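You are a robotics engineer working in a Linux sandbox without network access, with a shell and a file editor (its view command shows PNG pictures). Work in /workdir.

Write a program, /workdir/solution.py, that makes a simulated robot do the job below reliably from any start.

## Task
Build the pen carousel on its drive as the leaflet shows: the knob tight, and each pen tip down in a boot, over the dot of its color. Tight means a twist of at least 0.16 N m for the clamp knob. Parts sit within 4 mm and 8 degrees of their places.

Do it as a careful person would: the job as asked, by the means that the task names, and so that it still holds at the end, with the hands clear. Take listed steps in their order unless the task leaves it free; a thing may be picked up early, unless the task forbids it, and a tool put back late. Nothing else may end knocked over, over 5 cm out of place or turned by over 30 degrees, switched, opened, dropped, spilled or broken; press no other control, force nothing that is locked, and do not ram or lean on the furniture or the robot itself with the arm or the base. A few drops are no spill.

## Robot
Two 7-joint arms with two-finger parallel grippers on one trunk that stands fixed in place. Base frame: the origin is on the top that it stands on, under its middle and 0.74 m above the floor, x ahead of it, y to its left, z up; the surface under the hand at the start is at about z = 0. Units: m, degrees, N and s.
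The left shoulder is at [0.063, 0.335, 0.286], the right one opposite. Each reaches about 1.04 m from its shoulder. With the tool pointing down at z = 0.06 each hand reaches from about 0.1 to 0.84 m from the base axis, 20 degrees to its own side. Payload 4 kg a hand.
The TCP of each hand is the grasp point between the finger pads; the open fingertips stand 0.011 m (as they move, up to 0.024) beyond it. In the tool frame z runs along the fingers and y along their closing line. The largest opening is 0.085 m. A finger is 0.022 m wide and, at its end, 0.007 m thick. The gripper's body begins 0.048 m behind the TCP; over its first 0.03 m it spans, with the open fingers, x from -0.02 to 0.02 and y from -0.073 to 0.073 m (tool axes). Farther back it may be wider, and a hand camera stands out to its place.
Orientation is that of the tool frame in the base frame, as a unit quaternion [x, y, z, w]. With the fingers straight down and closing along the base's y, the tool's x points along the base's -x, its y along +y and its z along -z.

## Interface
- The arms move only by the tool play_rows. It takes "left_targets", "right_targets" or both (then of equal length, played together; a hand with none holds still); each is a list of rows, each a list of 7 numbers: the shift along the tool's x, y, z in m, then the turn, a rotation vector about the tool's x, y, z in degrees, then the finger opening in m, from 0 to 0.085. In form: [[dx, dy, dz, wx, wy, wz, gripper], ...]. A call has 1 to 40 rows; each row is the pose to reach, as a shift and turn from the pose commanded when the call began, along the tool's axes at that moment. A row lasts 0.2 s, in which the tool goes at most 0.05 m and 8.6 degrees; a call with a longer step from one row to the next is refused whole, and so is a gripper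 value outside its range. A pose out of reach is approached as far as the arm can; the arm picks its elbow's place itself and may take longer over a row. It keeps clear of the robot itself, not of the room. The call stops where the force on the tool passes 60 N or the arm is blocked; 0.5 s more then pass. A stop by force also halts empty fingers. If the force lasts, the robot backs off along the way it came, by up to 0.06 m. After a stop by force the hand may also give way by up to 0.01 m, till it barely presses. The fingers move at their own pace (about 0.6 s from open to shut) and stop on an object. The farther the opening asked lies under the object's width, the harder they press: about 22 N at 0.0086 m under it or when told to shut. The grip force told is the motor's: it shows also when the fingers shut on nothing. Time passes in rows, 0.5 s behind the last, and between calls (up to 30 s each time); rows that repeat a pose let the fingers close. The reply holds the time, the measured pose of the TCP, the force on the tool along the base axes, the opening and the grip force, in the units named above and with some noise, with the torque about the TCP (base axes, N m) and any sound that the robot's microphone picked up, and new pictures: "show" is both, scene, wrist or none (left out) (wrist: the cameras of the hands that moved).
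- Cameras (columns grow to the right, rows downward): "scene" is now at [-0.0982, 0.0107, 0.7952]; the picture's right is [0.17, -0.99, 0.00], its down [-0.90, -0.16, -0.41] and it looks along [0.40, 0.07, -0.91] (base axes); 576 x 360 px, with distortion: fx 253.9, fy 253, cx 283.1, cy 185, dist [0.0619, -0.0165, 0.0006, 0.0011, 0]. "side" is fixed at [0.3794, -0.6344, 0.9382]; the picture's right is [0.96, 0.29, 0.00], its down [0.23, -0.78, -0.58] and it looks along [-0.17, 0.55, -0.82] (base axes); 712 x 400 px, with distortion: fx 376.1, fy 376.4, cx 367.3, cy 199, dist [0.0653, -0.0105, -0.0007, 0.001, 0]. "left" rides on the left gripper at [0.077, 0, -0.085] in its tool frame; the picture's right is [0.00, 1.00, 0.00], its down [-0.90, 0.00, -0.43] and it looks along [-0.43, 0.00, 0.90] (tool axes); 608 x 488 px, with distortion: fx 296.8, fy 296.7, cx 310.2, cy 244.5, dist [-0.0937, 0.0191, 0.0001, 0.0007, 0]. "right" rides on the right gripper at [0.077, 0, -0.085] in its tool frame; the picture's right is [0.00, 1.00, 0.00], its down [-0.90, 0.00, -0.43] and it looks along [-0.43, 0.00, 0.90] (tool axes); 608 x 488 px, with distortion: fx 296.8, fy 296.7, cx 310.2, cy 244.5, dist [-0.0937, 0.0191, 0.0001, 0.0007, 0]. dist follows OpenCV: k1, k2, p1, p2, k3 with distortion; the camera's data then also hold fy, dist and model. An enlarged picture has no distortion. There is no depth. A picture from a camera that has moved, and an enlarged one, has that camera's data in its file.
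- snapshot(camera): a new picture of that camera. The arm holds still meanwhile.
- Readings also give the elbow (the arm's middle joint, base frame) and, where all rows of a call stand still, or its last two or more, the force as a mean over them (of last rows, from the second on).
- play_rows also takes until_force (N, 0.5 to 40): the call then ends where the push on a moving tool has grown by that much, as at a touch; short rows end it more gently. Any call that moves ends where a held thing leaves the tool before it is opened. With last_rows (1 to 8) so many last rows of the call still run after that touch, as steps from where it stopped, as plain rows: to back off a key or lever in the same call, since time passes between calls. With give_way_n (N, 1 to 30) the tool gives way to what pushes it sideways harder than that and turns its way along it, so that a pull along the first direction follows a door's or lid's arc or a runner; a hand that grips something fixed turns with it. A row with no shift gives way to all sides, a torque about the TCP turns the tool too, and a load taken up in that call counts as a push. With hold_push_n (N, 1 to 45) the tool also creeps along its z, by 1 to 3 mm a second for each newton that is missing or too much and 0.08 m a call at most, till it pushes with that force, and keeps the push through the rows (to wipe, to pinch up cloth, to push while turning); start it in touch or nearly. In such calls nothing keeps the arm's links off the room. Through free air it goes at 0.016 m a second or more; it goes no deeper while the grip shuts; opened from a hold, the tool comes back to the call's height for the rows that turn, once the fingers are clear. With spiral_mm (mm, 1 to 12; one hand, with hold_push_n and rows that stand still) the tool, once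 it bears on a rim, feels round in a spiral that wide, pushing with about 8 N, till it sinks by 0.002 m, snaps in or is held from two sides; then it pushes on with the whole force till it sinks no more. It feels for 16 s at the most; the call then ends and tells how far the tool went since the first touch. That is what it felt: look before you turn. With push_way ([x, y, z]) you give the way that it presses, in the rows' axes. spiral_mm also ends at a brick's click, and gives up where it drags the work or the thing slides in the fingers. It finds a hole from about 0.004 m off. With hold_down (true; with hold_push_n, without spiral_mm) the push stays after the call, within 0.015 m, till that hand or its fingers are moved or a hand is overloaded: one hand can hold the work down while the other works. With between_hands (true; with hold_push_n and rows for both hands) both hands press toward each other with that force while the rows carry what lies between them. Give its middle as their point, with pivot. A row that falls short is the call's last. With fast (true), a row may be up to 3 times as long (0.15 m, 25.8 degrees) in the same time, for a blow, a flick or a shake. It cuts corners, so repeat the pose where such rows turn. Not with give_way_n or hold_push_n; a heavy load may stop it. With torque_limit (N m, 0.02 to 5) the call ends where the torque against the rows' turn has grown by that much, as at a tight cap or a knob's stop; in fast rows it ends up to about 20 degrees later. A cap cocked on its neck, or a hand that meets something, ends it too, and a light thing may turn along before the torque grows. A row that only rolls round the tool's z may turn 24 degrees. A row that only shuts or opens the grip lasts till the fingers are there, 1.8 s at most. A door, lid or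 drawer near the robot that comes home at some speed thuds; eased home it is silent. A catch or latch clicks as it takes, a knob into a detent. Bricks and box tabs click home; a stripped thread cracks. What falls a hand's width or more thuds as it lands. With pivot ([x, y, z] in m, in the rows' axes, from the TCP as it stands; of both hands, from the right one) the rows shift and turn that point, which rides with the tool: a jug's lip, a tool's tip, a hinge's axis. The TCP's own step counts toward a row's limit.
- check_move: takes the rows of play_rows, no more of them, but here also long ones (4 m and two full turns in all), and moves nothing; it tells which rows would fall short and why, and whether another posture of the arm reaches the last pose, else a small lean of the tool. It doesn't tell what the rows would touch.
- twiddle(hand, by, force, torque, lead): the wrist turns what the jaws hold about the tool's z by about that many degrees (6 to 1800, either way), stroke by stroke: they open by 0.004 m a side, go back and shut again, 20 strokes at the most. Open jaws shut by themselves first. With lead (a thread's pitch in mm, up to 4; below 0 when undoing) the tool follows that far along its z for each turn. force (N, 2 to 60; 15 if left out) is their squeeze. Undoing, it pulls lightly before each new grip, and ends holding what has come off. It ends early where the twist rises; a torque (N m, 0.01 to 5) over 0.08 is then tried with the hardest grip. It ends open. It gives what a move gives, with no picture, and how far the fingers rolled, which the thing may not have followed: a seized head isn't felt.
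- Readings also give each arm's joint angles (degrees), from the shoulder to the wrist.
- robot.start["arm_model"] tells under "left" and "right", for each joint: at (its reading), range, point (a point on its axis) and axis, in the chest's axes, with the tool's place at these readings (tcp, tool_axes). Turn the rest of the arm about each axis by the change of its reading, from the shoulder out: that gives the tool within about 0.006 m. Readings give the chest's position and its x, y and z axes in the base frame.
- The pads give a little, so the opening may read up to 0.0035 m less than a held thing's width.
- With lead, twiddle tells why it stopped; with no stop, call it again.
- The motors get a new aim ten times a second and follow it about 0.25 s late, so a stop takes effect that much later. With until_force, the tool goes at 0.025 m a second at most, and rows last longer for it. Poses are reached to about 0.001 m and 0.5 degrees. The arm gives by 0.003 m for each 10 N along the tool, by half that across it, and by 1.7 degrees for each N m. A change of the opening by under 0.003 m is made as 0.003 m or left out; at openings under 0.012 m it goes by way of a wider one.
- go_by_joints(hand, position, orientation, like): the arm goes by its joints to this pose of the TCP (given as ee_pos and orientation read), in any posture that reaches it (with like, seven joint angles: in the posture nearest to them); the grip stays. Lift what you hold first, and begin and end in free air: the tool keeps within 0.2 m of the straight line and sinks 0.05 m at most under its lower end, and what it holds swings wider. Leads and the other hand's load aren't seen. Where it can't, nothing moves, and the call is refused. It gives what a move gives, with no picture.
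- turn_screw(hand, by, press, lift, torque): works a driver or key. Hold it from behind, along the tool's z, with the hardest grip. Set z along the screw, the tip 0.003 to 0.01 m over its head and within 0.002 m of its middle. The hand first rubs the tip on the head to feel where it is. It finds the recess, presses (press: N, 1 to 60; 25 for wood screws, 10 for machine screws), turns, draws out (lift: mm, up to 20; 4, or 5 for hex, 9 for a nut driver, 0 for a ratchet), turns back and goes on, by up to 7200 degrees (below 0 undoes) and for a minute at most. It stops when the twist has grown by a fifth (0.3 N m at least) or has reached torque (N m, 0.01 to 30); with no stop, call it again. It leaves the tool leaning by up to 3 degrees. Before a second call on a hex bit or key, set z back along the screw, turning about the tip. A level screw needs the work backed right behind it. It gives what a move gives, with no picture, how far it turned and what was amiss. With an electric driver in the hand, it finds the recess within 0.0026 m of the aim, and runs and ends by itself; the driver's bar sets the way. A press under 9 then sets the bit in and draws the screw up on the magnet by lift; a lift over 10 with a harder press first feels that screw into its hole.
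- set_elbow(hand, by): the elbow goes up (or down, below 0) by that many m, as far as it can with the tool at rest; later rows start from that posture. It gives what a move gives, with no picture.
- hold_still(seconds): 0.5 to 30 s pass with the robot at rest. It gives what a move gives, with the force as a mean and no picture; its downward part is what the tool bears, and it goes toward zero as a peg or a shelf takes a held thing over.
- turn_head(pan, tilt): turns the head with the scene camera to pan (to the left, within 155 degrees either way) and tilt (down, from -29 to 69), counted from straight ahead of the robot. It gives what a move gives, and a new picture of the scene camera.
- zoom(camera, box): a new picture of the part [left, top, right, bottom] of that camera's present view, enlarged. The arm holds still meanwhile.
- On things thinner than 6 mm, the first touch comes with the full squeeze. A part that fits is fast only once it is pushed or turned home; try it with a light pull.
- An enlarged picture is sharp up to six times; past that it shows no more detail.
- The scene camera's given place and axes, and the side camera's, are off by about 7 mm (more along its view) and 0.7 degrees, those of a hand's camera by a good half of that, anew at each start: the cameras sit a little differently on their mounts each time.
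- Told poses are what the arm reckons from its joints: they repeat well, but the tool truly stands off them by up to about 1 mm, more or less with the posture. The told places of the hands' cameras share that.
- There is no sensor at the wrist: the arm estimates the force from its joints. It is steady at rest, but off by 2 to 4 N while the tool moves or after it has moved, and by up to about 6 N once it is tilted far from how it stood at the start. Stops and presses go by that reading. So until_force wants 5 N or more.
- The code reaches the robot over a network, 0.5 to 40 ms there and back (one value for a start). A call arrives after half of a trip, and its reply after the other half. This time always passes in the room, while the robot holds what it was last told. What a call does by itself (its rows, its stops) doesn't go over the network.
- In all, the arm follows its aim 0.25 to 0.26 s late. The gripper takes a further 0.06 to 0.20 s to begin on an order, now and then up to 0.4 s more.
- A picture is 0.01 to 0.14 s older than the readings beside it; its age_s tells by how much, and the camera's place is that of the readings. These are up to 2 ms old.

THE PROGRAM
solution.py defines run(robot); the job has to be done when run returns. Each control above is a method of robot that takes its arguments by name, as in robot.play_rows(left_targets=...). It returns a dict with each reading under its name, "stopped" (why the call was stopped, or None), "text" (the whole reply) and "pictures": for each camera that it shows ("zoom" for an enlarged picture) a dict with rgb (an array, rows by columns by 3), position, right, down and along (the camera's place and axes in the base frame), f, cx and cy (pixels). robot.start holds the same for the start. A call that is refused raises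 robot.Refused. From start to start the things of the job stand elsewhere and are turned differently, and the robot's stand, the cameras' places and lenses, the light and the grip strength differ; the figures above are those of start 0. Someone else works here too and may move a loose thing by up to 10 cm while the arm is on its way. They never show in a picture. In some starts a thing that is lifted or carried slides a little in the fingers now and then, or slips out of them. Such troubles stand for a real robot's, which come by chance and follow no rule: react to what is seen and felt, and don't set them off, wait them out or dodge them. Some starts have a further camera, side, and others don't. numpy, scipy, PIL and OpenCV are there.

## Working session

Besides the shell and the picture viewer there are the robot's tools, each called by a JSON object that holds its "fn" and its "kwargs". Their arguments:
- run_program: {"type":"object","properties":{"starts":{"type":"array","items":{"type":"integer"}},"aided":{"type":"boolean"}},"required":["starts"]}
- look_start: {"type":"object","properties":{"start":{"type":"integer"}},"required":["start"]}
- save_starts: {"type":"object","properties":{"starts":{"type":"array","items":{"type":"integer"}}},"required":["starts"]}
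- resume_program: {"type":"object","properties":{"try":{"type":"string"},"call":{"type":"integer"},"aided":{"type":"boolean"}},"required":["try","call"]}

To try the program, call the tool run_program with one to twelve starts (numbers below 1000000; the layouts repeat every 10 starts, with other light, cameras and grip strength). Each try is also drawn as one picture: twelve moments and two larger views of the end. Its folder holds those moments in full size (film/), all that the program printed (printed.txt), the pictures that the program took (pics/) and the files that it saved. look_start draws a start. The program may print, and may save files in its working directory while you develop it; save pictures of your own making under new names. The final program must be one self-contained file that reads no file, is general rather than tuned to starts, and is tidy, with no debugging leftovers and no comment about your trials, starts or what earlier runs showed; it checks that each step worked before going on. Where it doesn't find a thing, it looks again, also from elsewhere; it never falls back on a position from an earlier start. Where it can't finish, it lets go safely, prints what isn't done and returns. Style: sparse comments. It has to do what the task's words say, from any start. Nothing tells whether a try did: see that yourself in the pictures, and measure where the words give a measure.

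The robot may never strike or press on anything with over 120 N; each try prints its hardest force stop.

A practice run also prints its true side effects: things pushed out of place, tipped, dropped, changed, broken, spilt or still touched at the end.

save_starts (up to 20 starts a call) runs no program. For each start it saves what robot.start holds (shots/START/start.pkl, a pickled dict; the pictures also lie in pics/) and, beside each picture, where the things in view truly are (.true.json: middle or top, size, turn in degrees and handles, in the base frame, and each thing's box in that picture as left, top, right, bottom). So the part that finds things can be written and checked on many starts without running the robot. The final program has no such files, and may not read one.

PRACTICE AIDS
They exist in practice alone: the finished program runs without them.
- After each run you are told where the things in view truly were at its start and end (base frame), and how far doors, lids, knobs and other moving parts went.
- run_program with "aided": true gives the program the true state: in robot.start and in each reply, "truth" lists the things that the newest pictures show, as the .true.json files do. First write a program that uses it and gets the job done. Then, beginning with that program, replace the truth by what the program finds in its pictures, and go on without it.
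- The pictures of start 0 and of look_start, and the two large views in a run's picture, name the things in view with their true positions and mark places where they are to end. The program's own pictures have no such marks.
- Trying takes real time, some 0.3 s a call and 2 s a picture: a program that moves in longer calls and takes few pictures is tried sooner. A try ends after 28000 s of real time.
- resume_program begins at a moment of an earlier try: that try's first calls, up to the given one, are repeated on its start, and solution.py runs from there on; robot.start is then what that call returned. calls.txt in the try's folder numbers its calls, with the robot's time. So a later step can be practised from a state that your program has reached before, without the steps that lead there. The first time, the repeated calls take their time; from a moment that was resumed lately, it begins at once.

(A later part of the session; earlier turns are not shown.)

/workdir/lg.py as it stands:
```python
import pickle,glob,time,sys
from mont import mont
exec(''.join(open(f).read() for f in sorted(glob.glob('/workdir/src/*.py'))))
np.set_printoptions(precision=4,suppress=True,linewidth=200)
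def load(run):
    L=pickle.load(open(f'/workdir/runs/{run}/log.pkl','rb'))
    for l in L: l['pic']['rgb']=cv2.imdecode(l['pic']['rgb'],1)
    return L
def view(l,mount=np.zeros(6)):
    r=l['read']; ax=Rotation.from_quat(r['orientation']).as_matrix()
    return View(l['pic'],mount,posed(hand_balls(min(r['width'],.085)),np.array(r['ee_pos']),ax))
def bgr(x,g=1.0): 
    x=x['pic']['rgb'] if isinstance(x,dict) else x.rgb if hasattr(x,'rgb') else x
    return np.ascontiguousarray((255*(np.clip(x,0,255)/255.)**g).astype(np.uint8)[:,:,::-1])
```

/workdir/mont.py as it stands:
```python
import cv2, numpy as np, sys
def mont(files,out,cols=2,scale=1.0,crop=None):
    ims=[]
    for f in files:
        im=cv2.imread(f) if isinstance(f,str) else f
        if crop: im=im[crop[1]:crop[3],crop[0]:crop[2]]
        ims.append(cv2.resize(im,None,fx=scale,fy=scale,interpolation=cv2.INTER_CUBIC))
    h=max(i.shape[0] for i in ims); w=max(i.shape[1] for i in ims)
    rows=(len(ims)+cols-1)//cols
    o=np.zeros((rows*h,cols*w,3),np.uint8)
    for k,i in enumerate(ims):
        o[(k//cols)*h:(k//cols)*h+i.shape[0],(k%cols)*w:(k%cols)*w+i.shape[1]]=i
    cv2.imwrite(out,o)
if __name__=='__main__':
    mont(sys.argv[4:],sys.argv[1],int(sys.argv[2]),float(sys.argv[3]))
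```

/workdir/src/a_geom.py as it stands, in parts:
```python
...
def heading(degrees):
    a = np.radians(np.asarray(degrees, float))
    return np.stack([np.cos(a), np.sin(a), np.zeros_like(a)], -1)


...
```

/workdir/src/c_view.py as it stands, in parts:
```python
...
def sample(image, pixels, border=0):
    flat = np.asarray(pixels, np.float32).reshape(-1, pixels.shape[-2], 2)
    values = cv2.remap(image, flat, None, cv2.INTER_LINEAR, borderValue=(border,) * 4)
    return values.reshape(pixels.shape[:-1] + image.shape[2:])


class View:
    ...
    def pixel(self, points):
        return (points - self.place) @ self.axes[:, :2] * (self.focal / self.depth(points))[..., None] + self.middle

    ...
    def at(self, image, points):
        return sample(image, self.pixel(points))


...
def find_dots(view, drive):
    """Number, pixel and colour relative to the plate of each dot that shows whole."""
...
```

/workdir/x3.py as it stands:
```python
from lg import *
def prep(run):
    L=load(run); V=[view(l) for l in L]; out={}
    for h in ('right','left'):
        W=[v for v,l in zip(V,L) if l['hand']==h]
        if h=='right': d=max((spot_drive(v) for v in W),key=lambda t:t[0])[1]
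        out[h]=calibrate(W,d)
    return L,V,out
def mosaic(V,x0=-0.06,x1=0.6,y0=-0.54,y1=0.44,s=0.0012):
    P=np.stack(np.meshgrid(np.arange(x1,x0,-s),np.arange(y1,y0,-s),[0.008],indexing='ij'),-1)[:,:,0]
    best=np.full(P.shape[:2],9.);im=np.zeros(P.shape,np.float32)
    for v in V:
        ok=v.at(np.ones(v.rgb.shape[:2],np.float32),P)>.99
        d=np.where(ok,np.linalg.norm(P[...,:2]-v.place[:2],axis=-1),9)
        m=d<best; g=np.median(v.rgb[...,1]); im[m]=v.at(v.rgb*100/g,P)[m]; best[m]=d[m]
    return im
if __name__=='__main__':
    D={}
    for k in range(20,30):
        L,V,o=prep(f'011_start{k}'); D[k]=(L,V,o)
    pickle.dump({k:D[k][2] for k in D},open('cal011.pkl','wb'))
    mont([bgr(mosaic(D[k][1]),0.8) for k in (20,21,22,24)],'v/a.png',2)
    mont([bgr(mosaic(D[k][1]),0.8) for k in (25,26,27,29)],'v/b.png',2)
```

View /workdir/v/a.png

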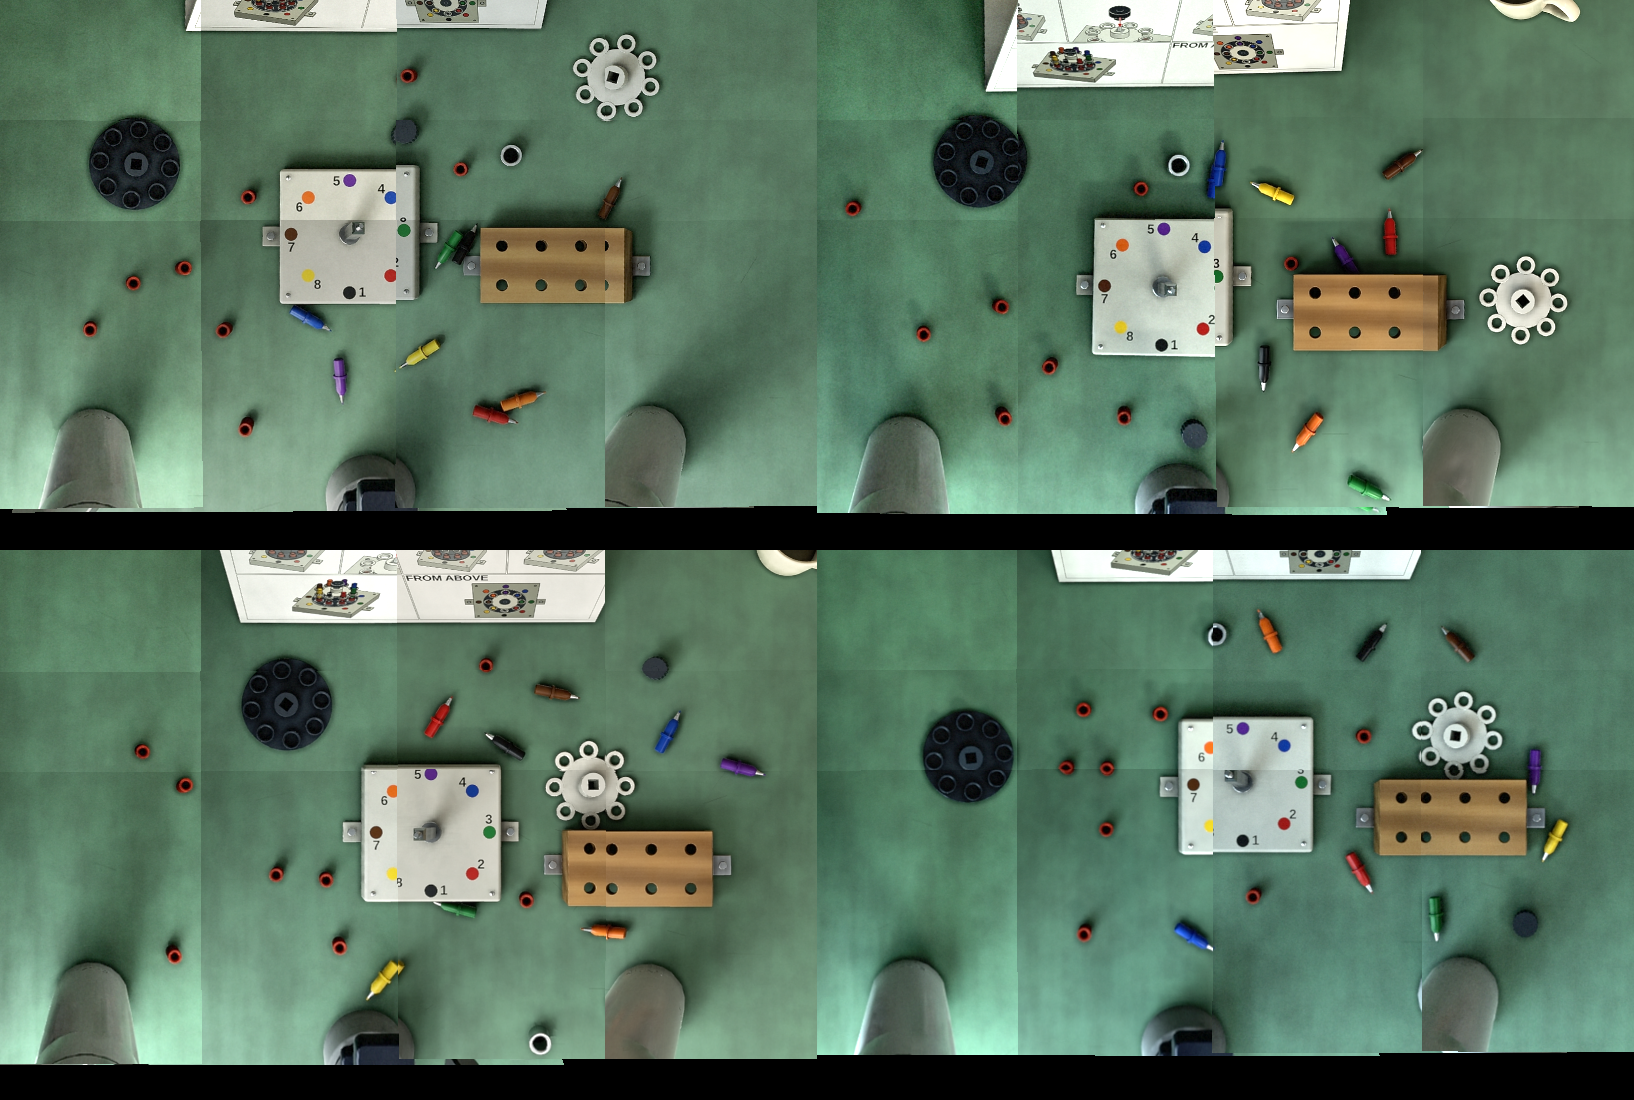

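View /workdir/v/b.png

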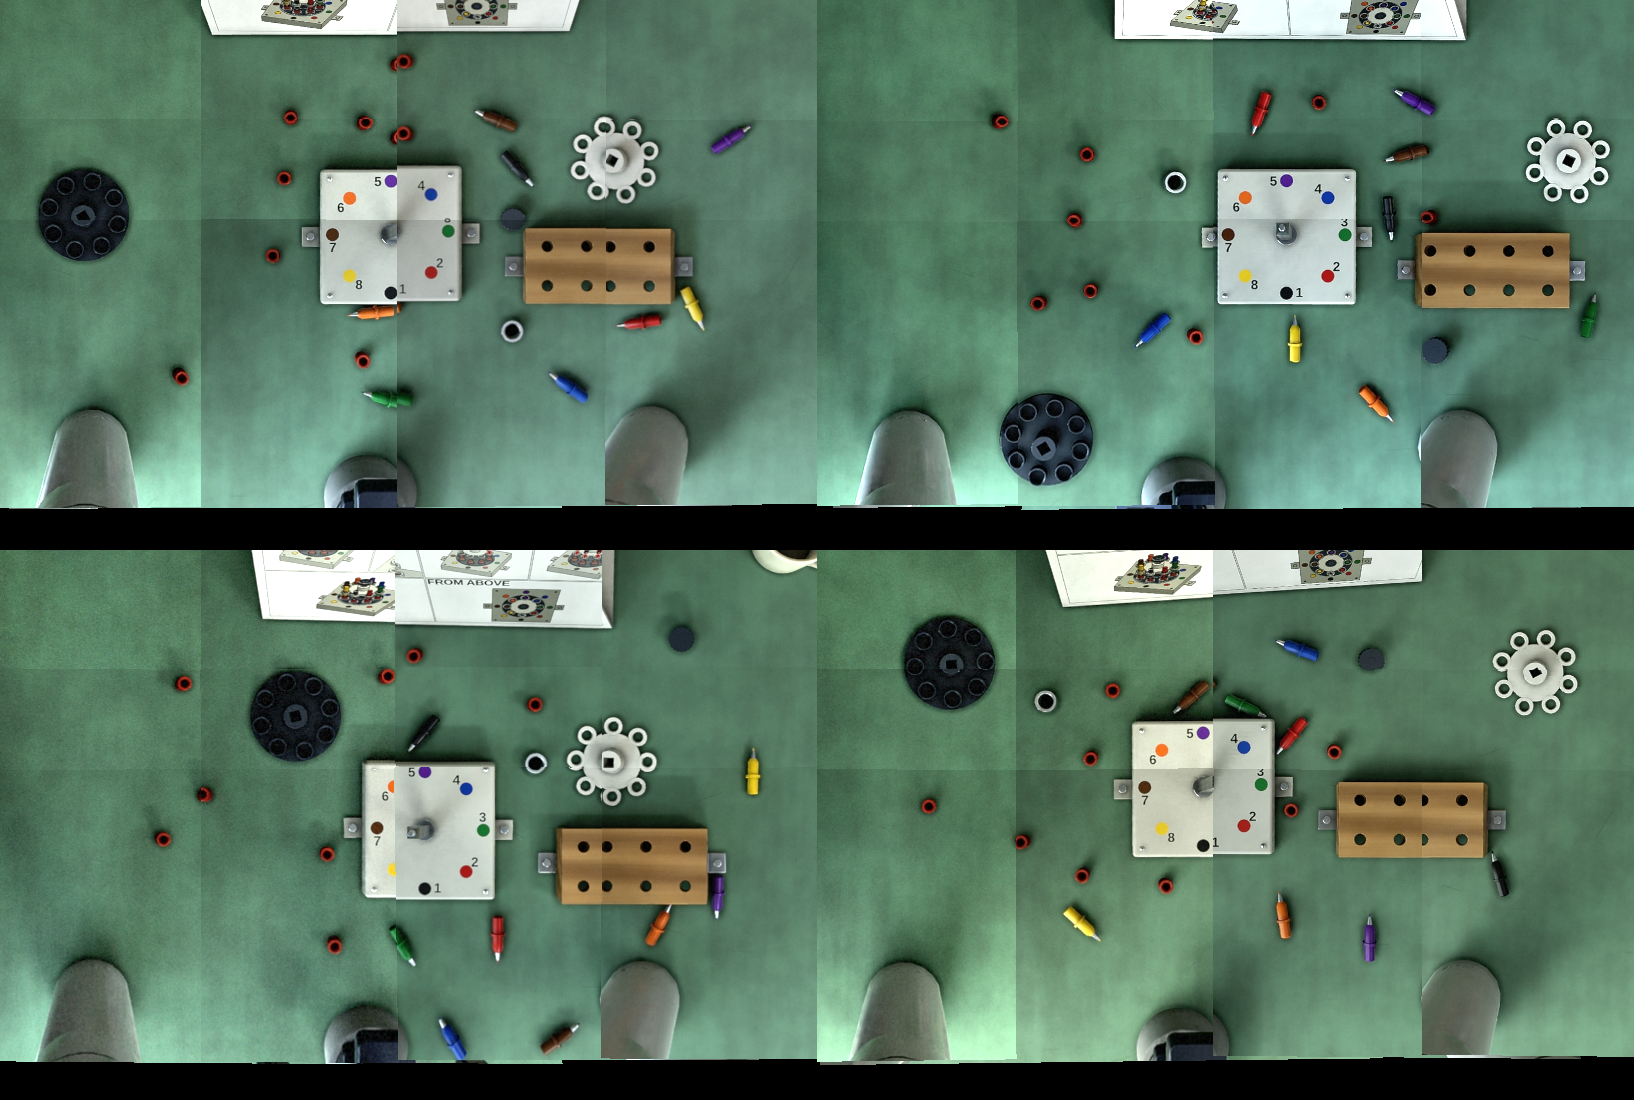

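```bash
cd /workdir
cat > x4.py <<'EOF'
from lg import *
C=pickle.load(open('cal011.pkl','rb'))
cols=dict(boot=(0,0,120),black=(0,0,0),red=(0,0,255),green=(0,200,0),blue=(255,0,0),purple=(200,0,160),wheel=(120,60,0),mat=(150,190,150),guide=(200,200,200))
ims=[]
for k in range(20,30):
    L=load(f'011_start{k}')
    for h in ('left','right'):
        drive,mount=C[k][h][:2]
        im=np.full((300,300,3),255,np.uint8); im2=im.copy(); S={}
        for l in L:
            if l['hand']!=h: continue
            v=view(l,mount); rgb=cv2.GaussianBlur(v.rgb,(0,0),1.0)
            m=np.median(rgb.reshape(-1,3),0)
            def add(n,c): S.setdefault(n,[]).append(np.log((c.reshape(-1,3)+4)/(m+4)))
            add('mat',rgb[::25,::25])
            for t in l['truth']:
                n=t['name'].split(); n=n[0] if 'plotter' in n else n[-1]; c=np.array(t['centre'])
                if n not in cols: continue
                u=v.pixel(c)
                if u.min()<30 or u[0]>578 or u[1]>456: continue
                if n=='boot': P=c+[0,0,.009]+.0065*heading(np.arange(0,360,45))
                elif n in('wheel','guide'): P=c-[0,0,.007]+.025*heading(np.arange(0,360,20))
                else: P=np.array([c+heading(t['yaw']+90)*s+heading(t['yaw'])*o for s in (-.022,-.016,-.003,.003,.008) for o in (-.003,0,.003)])
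                add(n,v.at(rgb,P))
            for kk,px,_ in find_dots(v,drive): add('d%d'%kk,sample(rgb,px[None])); add('plate',v.at(rgb,drive[None,:3]+[.04,0.02,0]))
        for n,x in S.items():
            x=np.vstack(x); a,b,g=x[:,0]-x[:,1],x[:,2]-x[:,1],x.mean(1)
            if n in cols:
                for i in range(len(x)):
                    cv2.circle(im,(int(90+a[i]*60),int(170-b[i]*60)),1,cols[n],-1)
                    cv2.circle(im2,(int(90+a[i]*60),int(120-g[i]*70)),1,cols[n],-1)
            else:
                for j,y in ((im,170-np.median(b)*60),(im2,120-np.median(g)*70)): cv2.putText(j,n[1],(int(86+np.median(a)*60),int(y+4)),0,.5,(0,128,255),2)
        for j in (im,im2):
            for q in range(-1,4): cv2.line(j,(90+60*q,0),(90+60*q,300),(220,220,220))
            cv2.rectangle(j,(0,0),(299,299),(0,0,0))
        cv2.putText(im,f'{k}{h[0]} {m.round()}',(3,12),0,.45,(0,0,0))
        if h=='right' or k in (21,26): ims+=[im,im2]
mont(ims,'v/a.png',6)
EOF
python3 x4.py
```

```text
(no output)
```

View /workdir/v/a.png

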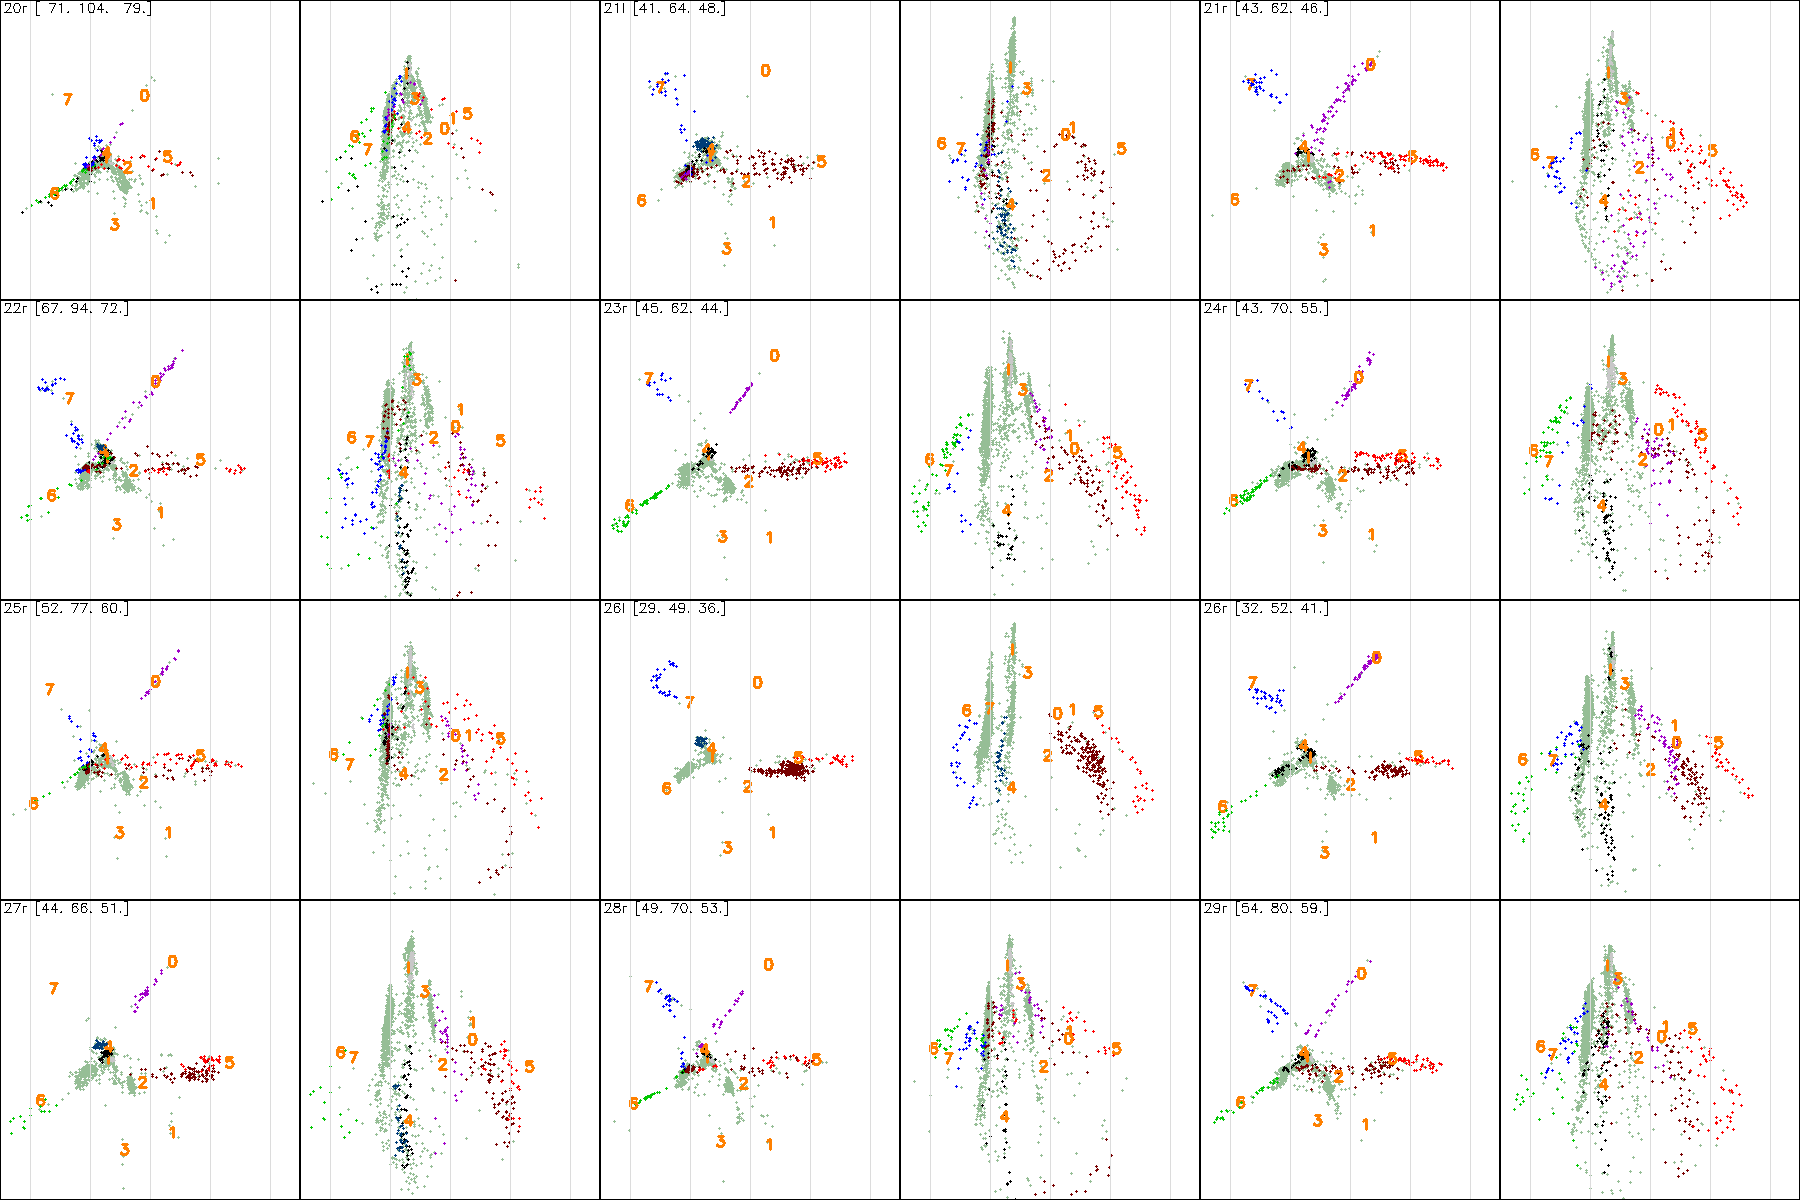

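```bash
cd /workdir && python3 - <<'EOF'
from lg import *
L=pickle.load(open('runs/005_start3/log.pkl','rb')); print([l[0] for l in L])
M=pickle.load(open('runs/009_start3/log.pkl','rb')); print([l[0] for l in M])
N=pickle.load(open('runs/006_start3/log.pkl','rb')); print([l[0] for l in N])
mont([bgr(l[4]['rgb'],.7) for l in L[12:]+[l for l in N if l[0]=='wheel'][:1]+M][:24],'v/a.png',6,0.5)
EOF
```

```text
['drive', 'drive', 'drive', 'drive', 'drive', 'drive', 'drive', 'drive', 'drive', '', 'spindle', 'spindle', 'guide', 'guide', 'ypen', 'ypen', 'knob', 'knob', 'boot', 'rack']
['pre', 'pre', 'pre', 'pre', 'pre', 'pen', 'pen', 'pen', 'pen', 'pen', 'pen']
['s', 's', 's', 's', 's', 's', 'post', 'post', 's', 's', 's', 's', 's', 's', 'wheel', 'wheel', 'wheel', 'fing', 'fing', 'fing', 'fing']
```

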